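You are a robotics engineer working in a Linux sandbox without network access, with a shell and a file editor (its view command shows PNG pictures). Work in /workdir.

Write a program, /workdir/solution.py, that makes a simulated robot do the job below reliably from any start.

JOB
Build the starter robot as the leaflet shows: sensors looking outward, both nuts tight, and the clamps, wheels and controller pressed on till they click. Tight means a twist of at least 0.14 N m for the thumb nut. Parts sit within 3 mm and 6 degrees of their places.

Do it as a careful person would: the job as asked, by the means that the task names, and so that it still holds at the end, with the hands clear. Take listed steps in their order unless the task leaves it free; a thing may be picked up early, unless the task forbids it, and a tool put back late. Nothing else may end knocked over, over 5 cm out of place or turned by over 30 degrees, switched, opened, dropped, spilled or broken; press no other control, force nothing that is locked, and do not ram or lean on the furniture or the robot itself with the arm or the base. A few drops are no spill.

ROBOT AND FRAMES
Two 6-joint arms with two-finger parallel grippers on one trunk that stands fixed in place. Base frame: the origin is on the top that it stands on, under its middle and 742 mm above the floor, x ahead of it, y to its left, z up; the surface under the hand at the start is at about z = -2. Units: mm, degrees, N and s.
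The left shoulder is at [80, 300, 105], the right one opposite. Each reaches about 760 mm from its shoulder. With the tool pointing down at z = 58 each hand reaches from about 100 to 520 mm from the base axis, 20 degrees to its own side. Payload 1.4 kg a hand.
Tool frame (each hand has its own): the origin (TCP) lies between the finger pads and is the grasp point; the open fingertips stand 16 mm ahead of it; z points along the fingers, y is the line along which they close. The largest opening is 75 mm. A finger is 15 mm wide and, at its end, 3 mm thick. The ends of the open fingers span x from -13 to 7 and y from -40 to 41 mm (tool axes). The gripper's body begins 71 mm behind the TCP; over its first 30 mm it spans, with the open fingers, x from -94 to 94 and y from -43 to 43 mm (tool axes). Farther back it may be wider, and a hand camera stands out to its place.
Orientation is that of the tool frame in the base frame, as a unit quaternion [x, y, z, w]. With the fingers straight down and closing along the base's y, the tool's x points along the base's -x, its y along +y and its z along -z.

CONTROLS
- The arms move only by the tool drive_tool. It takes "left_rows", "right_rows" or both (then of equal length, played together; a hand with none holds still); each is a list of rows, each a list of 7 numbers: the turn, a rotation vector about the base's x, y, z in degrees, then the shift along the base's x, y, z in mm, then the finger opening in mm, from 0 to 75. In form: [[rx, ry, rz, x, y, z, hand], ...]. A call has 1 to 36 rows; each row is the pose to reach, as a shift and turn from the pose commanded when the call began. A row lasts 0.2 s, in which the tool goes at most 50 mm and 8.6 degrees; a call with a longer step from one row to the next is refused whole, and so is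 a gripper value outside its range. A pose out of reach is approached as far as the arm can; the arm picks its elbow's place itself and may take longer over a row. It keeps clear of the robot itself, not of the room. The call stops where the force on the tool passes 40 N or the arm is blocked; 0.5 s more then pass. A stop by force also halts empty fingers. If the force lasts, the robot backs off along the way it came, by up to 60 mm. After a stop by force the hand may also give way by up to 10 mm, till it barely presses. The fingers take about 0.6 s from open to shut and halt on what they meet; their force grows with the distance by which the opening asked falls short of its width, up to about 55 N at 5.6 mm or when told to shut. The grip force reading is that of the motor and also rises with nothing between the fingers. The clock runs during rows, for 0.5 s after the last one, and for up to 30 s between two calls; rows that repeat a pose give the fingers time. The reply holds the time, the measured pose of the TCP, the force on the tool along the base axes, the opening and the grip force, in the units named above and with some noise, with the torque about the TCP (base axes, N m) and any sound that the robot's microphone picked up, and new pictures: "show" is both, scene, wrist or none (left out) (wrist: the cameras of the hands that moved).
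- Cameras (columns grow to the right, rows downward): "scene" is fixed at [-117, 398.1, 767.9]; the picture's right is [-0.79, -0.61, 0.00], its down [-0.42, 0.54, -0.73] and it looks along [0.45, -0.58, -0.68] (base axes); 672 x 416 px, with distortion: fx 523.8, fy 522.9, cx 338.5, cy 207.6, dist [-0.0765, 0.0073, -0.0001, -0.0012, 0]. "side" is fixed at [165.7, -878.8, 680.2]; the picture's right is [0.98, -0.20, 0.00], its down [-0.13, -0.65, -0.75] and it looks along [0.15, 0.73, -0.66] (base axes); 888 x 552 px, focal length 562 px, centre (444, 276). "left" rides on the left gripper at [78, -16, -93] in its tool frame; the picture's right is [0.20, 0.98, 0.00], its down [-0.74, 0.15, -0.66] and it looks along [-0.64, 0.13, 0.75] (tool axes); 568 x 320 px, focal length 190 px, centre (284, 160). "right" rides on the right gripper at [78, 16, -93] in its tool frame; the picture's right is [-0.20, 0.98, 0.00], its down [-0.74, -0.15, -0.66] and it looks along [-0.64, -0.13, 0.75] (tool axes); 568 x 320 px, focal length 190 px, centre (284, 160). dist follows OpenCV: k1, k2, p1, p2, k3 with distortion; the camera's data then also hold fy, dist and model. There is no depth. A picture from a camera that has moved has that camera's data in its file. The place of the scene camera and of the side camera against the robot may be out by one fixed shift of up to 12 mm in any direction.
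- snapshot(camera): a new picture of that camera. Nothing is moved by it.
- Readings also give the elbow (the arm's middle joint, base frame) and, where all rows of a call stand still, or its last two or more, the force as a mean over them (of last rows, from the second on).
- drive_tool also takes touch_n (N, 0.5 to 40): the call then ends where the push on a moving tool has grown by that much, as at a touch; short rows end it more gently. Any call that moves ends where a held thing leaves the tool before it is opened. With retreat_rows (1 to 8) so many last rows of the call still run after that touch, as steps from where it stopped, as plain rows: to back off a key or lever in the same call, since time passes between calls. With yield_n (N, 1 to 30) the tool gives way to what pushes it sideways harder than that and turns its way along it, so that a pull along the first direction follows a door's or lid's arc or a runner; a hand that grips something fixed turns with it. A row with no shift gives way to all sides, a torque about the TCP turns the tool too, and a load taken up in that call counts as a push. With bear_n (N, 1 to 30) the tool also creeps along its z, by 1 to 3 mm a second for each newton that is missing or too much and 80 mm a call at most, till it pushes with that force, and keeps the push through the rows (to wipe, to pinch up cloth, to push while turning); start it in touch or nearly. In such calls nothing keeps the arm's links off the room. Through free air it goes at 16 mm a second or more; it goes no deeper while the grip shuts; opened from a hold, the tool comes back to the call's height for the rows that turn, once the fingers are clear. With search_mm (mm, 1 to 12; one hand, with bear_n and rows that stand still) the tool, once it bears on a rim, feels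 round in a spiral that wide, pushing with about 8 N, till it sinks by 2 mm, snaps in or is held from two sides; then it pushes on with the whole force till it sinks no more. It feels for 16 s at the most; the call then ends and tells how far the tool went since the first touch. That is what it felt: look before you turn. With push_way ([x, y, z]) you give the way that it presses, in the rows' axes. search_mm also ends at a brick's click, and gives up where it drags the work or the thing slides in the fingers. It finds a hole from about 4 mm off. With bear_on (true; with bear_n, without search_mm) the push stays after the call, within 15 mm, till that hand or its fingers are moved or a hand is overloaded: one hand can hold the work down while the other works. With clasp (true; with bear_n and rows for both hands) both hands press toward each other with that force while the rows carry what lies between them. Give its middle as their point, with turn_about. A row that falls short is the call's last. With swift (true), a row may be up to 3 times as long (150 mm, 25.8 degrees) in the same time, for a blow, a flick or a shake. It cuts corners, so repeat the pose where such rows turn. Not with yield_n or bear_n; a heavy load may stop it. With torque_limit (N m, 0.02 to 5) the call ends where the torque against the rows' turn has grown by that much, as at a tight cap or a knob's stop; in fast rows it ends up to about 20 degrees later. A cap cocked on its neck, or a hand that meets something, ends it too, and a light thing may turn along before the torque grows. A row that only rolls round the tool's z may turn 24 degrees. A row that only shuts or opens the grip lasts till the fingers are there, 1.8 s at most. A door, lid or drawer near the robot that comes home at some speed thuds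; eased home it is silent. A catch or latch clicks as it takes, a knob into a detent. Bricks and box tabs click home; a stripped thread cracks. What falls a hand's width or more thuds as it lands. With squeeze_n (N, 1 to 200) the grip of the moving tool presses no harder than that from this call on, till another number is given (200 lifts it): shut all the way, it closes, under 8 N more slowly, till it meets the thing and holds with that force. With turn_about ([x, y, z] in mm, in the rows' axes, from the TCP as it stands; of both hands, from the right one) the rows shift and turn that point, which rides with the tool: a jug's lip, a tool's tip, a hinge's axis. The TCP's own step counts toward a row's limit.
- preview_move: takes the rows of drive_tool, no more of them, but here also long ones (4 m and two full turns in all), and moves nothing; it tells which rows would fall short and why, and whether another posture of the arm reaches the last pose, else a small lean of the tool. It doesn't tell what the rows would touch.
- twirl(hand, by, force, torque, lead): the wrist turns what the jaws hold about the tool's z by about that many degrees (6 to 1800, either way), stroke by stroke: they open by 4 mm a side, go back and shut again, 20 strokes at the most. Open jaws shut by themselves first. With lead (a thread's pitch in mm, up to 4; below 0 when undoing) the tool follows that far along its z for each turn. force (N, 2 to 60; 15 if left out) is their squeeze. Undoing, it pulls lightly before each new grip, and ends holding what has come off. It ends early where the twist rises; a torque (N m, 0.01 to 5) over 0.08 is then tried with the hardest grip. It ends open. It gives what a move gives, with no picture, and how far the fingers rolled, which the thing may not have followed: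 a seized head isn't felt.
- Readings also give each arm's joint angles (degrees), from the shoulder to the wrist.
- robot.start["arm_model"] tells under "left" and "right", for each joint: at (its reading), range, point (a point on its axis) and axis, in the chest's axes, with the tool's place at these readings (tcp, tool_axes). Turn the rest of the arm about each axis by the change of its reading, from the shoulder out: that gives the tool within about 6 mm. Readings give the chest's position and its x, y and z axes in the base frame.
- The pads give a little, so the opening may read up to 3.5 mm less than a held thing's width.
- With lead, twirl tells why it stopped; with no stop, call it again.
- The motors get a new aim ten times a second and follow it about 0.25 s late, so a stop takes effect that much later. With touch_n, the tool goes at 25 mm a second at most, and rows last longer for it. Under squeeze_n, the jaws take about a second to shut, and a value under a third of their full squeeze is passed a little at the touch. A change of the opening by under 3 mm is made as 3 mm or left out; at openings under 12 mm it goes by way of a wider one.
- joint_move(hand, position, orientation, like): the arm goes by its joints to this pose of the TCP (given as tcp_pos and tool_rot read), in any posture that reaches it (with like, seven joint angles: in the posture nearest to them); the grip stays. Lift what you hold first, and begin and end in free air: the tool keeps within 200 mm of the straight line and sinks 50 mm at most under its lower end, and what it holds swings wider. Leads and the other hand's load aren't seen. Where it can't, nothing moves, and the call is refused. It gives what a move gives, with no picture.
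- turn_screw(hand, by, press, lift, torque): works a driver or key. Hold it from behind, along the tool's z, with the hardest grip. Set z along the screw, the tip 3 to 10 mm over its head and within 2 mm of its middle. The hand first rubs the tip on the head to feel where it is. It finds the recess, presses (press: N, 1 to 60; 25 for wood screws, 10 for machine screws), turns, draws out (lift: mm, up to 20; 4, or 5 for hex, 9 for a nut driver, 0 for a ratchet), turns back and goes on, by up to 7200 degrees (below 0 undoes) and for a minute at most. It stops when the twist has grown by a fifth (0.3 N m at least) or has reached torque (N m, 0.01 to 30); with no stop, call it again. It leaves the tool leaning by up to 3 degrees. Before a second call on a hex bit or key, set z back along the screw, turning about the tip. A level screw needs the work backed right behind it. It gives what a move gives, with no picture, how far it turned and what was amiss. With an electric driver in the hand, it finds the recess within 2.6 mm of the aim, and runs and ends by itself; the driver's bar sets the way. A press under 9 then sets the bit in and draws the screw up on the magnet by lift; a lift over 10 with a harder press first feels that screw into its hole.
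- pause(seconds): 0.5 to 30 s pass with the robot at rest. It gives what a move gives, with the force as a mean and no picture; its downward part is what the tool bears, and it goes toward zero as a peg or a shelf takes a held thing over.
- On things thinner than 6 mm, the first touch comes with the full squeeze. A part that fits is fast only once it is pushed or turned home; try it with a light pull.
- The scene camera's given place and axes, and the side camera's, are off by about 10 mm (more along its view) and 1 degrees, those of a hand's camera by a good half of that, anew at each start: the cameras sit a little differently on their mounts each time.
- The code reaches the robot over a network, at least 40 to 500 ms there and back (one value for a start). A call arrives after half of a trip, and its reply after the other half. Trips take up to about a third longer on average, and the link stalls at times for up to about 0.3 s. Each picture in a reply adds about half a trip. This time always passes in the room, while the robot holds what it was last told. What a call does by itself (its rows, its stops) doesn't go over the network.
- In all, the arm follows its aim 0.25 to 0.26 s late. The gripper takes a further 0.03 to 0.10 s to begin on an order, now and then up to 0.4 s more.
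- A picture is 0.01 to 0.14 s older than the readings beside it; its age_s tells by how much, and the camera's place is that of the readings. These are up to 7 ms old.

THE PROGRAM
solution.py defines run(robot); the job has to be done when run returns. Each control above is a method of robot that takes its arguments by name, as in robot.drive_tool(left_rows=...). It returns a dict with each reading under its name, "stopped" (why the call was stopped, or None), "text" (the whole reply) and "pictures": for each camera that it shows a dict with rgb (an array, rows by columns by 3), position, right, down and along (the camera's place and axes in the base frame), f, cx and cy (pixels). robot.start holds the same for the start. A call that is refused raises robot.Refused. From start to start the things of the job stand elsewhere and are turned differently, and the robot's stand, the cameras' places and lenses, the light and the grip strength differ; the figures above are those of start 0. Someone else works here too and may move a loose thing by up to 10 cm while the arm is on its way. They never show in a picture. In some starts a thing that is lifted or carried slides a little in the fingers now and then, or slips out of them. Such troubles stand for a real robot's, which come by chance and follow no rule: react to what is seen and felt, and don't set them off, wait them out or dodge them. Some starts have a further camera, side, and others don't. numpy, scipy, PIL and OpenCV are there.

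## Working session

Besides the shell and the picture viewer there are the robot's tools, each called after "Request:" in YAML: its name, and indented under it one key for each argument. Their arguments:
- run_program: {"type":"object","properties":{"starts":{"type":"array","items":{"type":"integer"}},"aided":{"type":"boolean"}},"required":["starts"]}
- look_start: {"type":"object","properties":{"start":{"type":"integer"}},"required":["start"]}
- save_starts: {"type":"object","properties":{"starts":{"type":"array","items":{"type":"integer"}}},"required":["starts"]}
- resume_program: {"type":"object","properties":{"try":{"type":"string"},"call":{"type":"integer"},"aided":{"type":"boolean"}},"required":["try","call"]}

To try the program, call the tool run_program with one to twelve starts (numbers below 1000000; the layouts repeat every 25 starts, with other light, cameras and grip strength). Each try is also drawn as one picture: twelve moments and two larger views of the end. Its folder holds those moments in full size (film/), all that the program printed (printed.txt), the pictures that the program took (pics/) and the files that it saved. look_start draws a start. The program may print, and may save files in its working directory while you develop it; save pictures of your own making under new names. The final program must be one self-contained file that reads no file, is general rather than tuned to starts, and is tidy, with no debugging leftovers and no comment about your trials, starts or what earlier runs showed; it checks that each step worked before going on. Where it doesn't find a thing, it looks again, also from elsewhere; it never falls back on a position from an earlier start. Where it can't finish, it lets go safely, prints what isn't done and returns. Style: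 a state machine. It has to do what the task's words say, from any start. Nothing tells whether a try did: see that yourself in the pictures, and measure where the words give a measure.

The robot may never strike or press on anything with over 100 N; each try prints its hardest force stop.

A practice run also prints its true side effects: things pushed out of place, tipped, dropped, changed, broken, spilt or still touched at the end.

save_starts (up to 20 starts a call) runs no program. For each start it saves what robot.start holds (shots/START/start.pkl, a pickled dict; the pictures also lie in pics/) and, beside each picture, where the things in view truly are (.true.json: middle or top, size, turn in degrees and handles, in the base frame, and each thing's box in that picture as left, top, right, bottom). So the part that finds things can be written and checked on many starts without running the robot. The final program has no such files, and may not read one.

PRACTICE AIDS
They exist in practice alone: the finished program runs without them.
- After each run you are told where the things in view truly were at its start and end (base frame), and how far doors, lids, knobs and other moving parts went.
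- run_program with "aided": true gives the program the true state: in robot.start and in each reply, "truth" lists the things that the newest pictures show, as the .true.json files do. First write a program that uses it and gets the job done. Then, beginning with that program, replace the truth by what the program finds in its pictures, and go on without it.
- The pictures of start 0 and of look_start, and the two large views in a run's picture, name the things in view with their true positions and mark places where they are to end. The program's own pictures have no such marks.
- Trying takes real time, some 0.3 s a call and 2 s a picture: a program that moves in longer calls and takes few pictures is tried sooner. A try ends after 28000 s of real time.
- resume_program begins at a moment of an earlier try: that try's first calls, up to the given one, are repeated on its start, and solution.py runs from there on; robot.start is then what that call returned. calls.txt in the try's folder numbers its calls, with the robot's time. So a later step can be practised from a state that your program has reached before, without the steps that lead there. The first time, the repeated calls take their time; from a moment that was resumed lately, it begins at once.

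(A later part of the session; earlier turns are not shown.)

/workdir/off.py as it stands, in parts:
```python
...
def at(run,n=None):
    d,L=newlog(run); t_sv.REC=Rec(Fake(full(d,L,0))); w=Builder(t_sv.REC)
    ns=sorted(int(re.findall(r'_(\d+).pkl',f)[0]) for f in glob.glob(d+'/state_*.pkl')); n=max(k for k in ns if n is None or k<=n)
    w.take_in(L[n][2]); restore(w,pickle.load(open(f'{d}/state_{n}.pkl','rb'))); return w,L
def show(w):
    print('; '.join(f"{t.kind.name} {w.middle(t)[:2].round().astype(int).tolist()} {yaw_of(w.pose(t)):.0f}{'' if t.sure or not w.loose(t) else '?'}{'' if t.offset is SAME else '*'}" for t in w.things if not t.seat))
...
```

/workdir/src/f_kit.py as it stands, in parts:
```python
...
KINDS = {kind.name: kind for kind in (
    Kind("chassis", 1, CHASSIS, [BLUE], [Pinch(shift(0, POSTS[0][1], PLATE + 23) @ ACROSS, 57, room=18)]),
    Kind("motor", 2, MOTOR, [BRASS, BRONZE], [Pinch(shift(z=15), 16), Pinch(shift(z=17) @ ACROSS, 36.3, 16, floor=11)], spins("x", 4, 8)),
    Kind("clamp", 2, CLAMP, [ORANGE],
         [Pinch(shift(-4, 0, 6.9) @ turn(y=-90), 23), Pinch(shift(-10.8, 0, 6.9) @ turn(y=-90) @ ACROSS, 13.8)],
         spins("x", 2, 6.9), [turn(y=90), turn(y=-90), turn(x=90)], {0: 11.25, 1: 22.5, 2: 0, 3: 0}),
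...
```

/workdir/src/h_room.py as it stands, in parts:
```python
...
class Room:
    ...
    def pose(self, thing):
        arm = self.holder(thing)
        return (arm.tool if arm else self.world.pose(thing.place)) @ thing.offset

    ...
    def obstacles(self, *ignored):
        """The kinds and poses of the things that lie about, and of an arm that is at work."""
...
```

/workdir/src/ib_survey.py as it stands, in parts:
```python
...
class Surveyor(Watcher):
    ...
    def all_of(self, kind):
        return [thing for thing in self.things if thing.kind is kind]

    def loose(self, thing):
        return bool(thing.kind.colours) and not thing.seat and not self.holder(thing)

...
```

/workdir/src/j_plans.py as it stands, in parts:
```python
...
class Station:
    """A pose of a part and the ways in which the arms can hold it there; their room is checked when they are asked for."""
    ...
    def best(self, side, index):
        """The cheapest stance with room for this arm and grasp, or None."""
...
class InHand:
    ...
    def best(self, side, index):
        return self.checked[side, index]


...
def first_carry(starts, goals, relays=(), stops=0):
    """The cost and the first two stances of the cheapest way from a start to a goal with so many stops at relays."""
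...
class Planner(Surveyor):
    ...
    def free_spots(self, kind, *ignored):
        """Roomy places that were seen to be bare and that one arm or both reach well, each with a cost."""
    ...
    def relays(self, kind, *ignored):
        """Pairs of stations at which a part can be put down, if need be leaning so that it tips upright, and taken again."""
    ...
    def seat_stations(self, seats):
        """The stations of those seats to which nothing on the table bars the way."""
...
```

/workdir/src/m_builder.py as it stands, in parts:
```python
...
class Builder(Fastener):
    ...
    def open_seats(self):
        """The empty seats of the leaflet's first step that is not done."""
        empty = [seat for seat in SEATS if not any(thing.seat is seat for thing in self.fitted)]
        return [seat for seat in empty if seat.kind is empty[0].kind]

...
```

```bash
cd /workdir && sed -n 11,137p src/j_plans.py; grep -n "^SENSOR" -A5 src/c_shapes.py; python3 cl.py 057_start92 408 418 | cut -c1-120;  python3 v.py 057_start92 -s 3 -c 4 -b 235,60,335,200 376 379 409 410 417 433 && echo ok
```

```text
@dataclass(eq=False)
class Stance:
    """How an arm holds a part at a station: the grasp, the twin of the part that it is taken on, and the fingers' opening."""
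    station: "Station"
    arm: Arm
    grasp: Grasp
    twin: np.ndarray
    gap: float
    cost: float = 0.0

    @property
    def tool(self):
        return self.station.pose @ self.twin @ self.grasp.tool


class Station:
    """A pose of a part and the ways in which the arms can hold it there; their room is checked when they are asked for."""

    def __init__(self, room, kind, pose, obstacles, cost=0.0, seat=None, rest=None, lies=None):
        self.room, self.kind, self.pose, self.obstacles, self.checked = room, kind, pose, obstacles, {}
        self.seat, self.rest, self.lies = seat, rest, lies
        self.tools = (pose @ np.array(kind.twins))[None] @ np.array([grasp.tool for grasp in kind.grasps])[:, None]
        self.hovers, self.way_in = self.tools @ shift(z=-HOVER), shift(z=12)
        lean = np.arccos(np.clip(-self.tools[..., 2, 2], -1, 1)) / RAD
        cost = cost + (lean / (11 if seat else kind.easy_tilt)) ** 2 + np.array([grasp.pinch.cost / 2 for grasp in kind.grasps])[:, None]
        cost = cost + room.dice.uniform(0, 4 * room.setbacks, cost.shape)
        if seat:
            chassis = pose @ inv(seat.pose)
            self.hovers = shift(*chassis[:3, :3] @ seat.way * (seat.entry + 3) + (0, 0, 25)) @ self.tools
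            self.tools = shift(*chassis[:3, :3] @ seat.way * seat.short) @ self.tools
            self.way_in = shift(*chassis[:3, :3] @ seat.way * (seat.entry + 7 - seat.short))
            flat_view = np.maximum(0.72 - self.tools[..., 2, :3] @ (0.6, 0, -0.8), 0) * seat.way[2]
            cost = cost + 1 - self.tools[..., :2, 0] @ unit(chassis[:2, 3] - pose[:2, 3]) + (flat_view / 0.05) ** 2
        height = (self.tools[..., 2, :3] @ HULL_CORNERS.T).min(-1) + self.tools[..., 2, 3] - room.world.table
        possible, self.costs = (lean < (3 if seat and seat.hold == "thread" else 42 + kind.easy_tilt)) & (height > 2), []
        for arm in room.arms:
            postures = [inverse(arm.hand, tools) - room.world.state[FIRST[arm.hand] + OFFSETS] for tools in (self.tools, self.hovers)]
            spare = np.minimum(*map(joint_room, postures))
            cramped = np.maximum(16 - spare, 0) ** 2 / 40 + np.maximum(postures[0][..., 2] - 134, 0) ** 2 / 5
            near, wrist = (length(point[..., :2] - BASE[room.other(arm).hand][:2]) for point in (pose[:, 3], self.hovers @ WRIST))
            crowded = np.maximum(320 - near, 0) / 6 + np.maximum(220 - wrist, 0) / 2
            self.costs.append(np.where(possible & (spare > 4) & (wrist > 130), cost + cramped + crowded, np.inf))
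        self.bounds = np.min(self.costs, axis=2)

    def surcharge(self, costs):
        """Adds to what each arm's stances cost."""
        self.costs = [old + new for old, new in zip(self.costs, costs)]
        self.bounds = np.min(self.costs, axis=2)

    def best(self, side, index):
        """The cheapest stance with room for this arm and grasp, or None."""
        if (side, index) not in self.checked:
            arm, grasp, costs = self.room.arms[side], self.kind.grasps[index], self.costs[side][index]
            pinch, best = grasp.pinch, None
            rooms = {LOOSE: 0} if self.seat else {pinch.room: 0, pinch.room / 2: pinch.room / 2}
            for twin, (room, extra) in itertools.product(np.argsort(costs), rooms.items()):
                if costs[twin] + extra >= (best.cost if best else np.inf):
                    continue
                tool, hover = self.room.over_floor(self.tools[index, twin], pinch), self.hovers[index, twin]
                raised = tool[2, 3] - self.tools[index, twin, 2, 3]
                spare = AMPLE if raised < 7 else -1
                for pose in (tool, between(tool, hover, 0.3), hover, self.way_in @ tool):
                    spare = min(spare, self.room.clearance(arm, pose, pinch.width + room, self.obstacles)) if spare > -1 else spare
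                cost = costs[twin] + extra + 6 * max(1.5 - spare, 0) + 20 * (raised > 5)
                if spare > (-0.5 if self.seat else 0.5) and cost < (best.cost if best else np.inf):
                    best = Stance(self, arm, grasp, self.kind.twins[twin], pinch.width + room, cost)
            self.checked[side, index] = best
            self.bounds[side, index] = best.cost if best else np.inf
        return self.checked[side, index]


class InHand:
    """Stands for the station of a part that an arm holds already."""

    def __init__(self, arm):
        self.bounds = np.full((len(HANDS), len(arm.held.kind.grasps)), np.inf)
        misses = [length(to_step(arm.held.offset @ grasp.tool)) for grasp in arm.held.kind.grasps]
        key = HANDS.index(arm.hand), np.argmin(misses)
        self.bounds[key], self.checked = 0, {key: Stance(self, arm, arm.grasp, SAME, 0)}

    def best(self, side, index):
        return self.checked[side, index]


def carry_costs(heres, theres):
    """The least that it can cost to carry a part from each of some stations to each of others."""
    bounds = np.array([there.bounds for there in theres]).reshape(len(theres), -1)
    return np.array([(here.bounds.ravel() + bounds).min(1) for here in heres])


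def settle(here, there):
    """The two stances that seem cheapest for a carry, or None if they had yet to be checked."""
    key = np.unravel_index((here.bounds + there.bounds).argmin(), here.bounds.shape)
    if key in here.checked and key in there.checked:
        return here.best(*key), there.best(*key)
    if here.best(*key):
        there.best(*key)
    return None


def first_carry(starts, goals, relays=(), stops=0):
    """The cost and the first two stances of the cheapest way from a start to a goal with so many stops at relays."""
    legs = list(zip([starts] + [[take for _, take in relays]] * stops, [[put for put, _ in relays]] * stops + [goals]))
    while starts and goals and (relays or not stops):
        totals, sources = np.zeros(len(starts)), []
        for heres, theres in legs:
            costs = totals[:, None] + carry_costs(heres, theres)
            totals = costs.min(0)
            sources.append(costs.argmin(0))
        if np.isinf(totals.min()):
            break
        index, carries = totals.argmin(), []
        for (heres, theres), source in zip(legs[::-1], sources[::-1]):
            carries.append(settle(heres[source[index]], theres[index]))
            index = source[index]
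        if all(carries):
            return totals.min(), carries[-1]
    return np.inf, None


def best_stance(stations):
    """The cheapest stance at any of these stations, or None."""
    while np.isfinite((station := min(stations, key=lambda station: station.bounds.min())).bounds.min()):
        if stances := settle(station, station):
            return stances[0]
34:SENSOR = Solid([box((-7, 7), (-2.5, 2.5), (0, 8), BLACK), box((-9, 9), (-3.9, 3.9), (8, 28), BLACK),
35-                box((-8.8, 8.8), (3.9, 4.1), (8.2, 27.8), GREEN),
36-                *ball(4.5, -5.9, 18.6, 3.4, RED), *ball(-4.5, -5.9, 18.6, 3.4, WHITE)])
37-SPACER = Solid([rod(0, 0, 6, (0, 23.9), CREAM), rod(0, 0, 2.9, (23.9, 23.92), GREY, 12)])
38-DECK = Solid([box((-41.9, 41.9), (-27.9, 27.9), (12, 14), JADE), prism([(-5.5, -20.2), (0, -26.8), (5.5, -20.2)], (14, 14.02), WHITE),
39-              *paired([box((4.8, 10.4), (-17.3, 17.5), (14, 21.6), BLACK), box((21.6, 32.1), (-6.8, 5.2), (14, 15.5), DARK),
408 drive r 36 [173. -74. 235.] gap 17.2 F [ 1. -0.  0.]   
409 drive r 10 [193.  11.  70.] gap 17.2 F [-0.  0.  0.]   chas0.54 spac0.70 nut0.58 sens0.58
410 drive r 5 [191.  12.  36.] gap 17.2 F [-0.  0.  0.]   chas0.57 spac0.70 nut0.56 sens0.55
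411 drive r 3 [191.  10.  30.] gap 17.2 F [ 0.  1. -1.]   
412 drive r 4 [190.  10.  26.] gap 17.2 F [ 0. -0.  2.]   
413 drive r 1 [190.  10.  26.] gap 17.2 F [-1.  0.  1.]   
414 drive r 1 [190.  10.  26.] gap 17.6 F [1. 1. 2.]   
415 drive r 1 [190.  11.  26.] gap 27.3 F [0. 1. 2.]   
416 drive r 1 [190.  10.  26.] gap 27.3 F [ 0. -0.  1.]   
417 drive r 7 [207.  10.  66.] gap 27.3 F [ 0. -0.  1.]   chas0.51 spac0.71 nut0.59 sens0.28
ok
```

View /tmp/m.png

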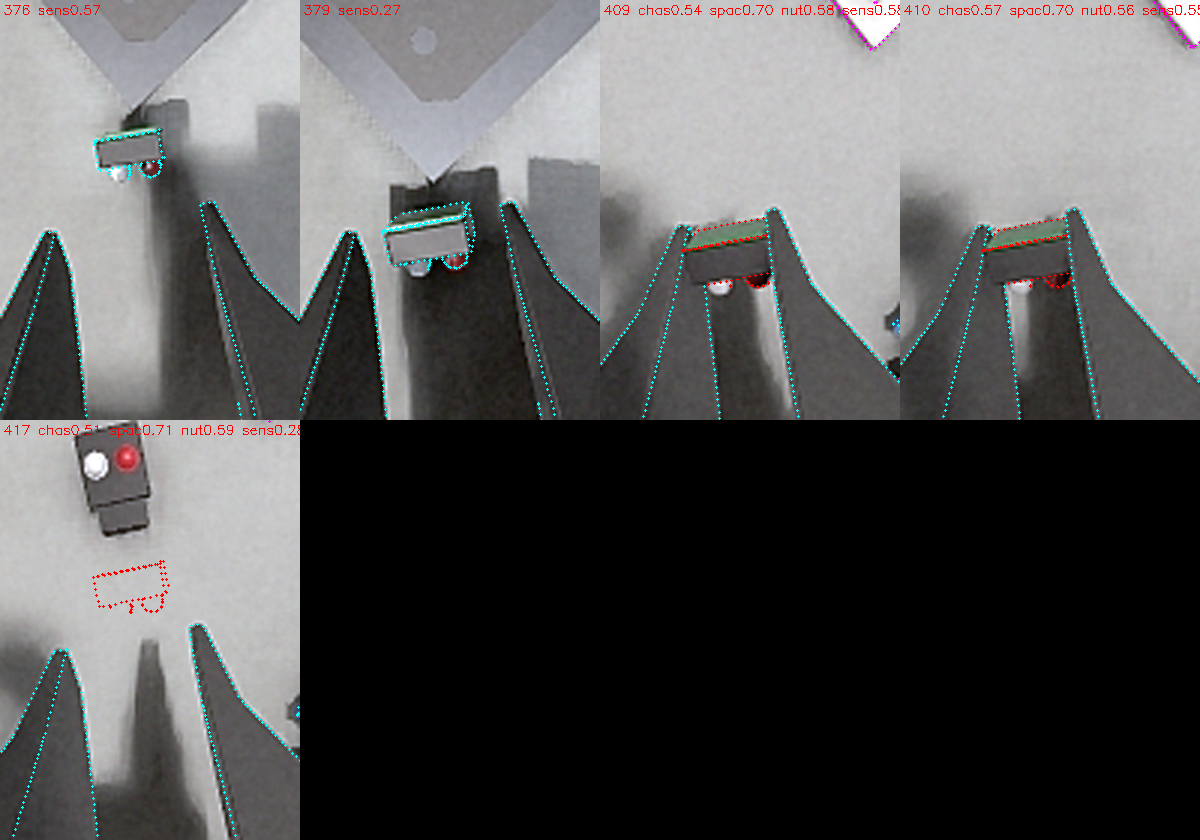

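```bash
cd /workdir && cat > t_tmp.py <<'E'
from off import *
w,L=at('057_start92',555); show(w)
th=[t for t in w.all_of(KINDS['sensor']) if w.loose(t)][0]; k=th.kind
print([i for i,r in enumerate(k.rests) if r is th.offset])
def feas(s): return {(side,i//64,i%64//32,(i%32)*11.25-180):round(s.best(side,i).cost) for side in (0,1) for i in range(len(k.grasps)) if np.isfinite(s.bounds[side,i]) and s.best(side,i)}
s=Station(w,k,w.pose(th),w.obstacles(th)); print('start',feas(s))
goals=w.seat_stations(w.open_seats()); print('goal',feas(goals[0]))
rel=w.relays(k); print(len(rel),[(c[:2].tolist(),round(v,1)) for c,v in w.free_spots(k)])
for stops in (1,2,3):
    t=time.time(); print(stops,first_carry([s],goals,rel,stops)[0],time.time()-t)
for r in range(5):
    S=set()
    for put,take in [p for p in rel if p[0].rest is k.rests[r]][-8:]: S|={key[1:] for key in feas(put)}
    print('rest',r,{p:[min(t for a,b,t in S if (a,b)==p),max(t for a,b,t in S if (a,b)==p)] for p in sorted({s[:2] for s in S})})
E
time python3 t_tmp.py 2>&1 | tail -20 | cut -c1-900
```

```text
leaflet [492, -110] -140; spacer [342, 142] -5; deck [571, 181] -143; chassis [250, 113] 129; spacer [346, 199] 5; spacer [381, 238] -8; nut [190, -146] 6; spacer [265, 273] 3; controller [219, 325] -155; strip [104, -101] 41; nut [489, 61] -1; wheel stand [503, 236] 64; wheel stand [122, 55] -148; sensor [383, 78] 107*
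[1]
start {(0, 0, 1, 67.5): 21, (0, 0, 1, 78.75): 20, (0, 0, 1, 90.0): 0, (0, 0, 1, 101.25): 23, (0, 1, 1, 67.5): 11, (0, 1, 1, 78.75): 10, (0, 1, 1, 90.0): 10, (1, 0, 1, 67.5): 21, (1, 0, 1, 78.75): 20, (1, 1, 1, 67.5): 11, (1, 1, 1, 78.75): 13}
goal {(0, 0, 1, -33.75): 70, (0, 0, 1, -22.5): 22, (0, 0, 1, -11.25): 2, (0, 0, 1, 0.0): 0, (0, 0, 1, 11.25): 2, (0, 1, 1, -45.0): 151, (0, 1, 1, -33.75): 64, (0, 1, 1, -22.5): 24, (0, 1, 1, -11.25): 11, (0, 1, 1, 0.0): 10, (0, 1, 1, 11.25): 14, (0, 2, 0, 11.25): 16, (0, 2, 1, -56.25): 279, (0, 2, 1, -45.0): 164, (0, 2, 1, -33.75): 83, (0, 2, 1, -22.5): 35, (0, 2, 1, -11.25): 15, (0, 2, 1, 0.0): 13, (0, 2, 1, 11.25): 14, (0, 2, 1, 22.5): 20, (1, 0, 0, 0.0): 6, (1, 0, 0, 11.25): 6, (1, 0, 0, 22.5): 17, (1, 0, 1, -33.75): 72, (1, 0, 1, -22.5): 24, (1, 0, 1, -11.25): 7, (1, 1, 0, 11.25): 16, (1, 1, 0, 22.5): 21, (1, 1, 1, -45.0): 154, (1, 1, 1, -33.75): 66, (1, 1, 1, -22.5): 27, (1, 2, 0, -56.25): 281, (1, 2, 0, -45.0): 166, (1, 2, 0, -33.75): 85, (1, 2, 0, -22.5): 37, (1, 2, 0, -11.25): 18}
200 [([310.0, -25.0], np.float64(25.0)), ([260.0, -75.0], np.float64(25.3)), ([335.0, 325.0], np.float64(25.6)), ([60.0, 125.0], np.float64(25.9)), ([210.0, -25.0], np.float64(26.2))]
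1 inf 0.0009751319885253906
2 inf 0.009522676467895508
3 inf 0.01798081398010254
rest 0 {(0, 0): [-45.0, 33.75], (0, 1): [-45.0, 33.75], (1, 0): [-45.0, 33.75], (1, 1): [-45.0, 33.75], (2, 0): [-45.0, 33.75], (2, 1): [-45.0, 33.75]}
rest 1 {(0, 0): [-123.75, -67.5], (0, 1): [56.25, 112.5], (1, 0): [-123.75, -56.25], (1, 1): [45.0, 112.5]}
rest 2 {(0, 0): [33.75, 101.25], (0, 1): [-101.25, -33.75], (1, 0): [33.75, 101.25], (1, 1): [-112.5, -45.0]}
rest 3 {(2, 0): [-123.75, -56.25], (2, 1): [45.0, 123.75]}
rest 4 {(2, 0): [45.0, 123.75], (2, 1): [-123.75, -56.25]}
real	0m8.263s
user	0m8.416s
sys	0m0.050s
```

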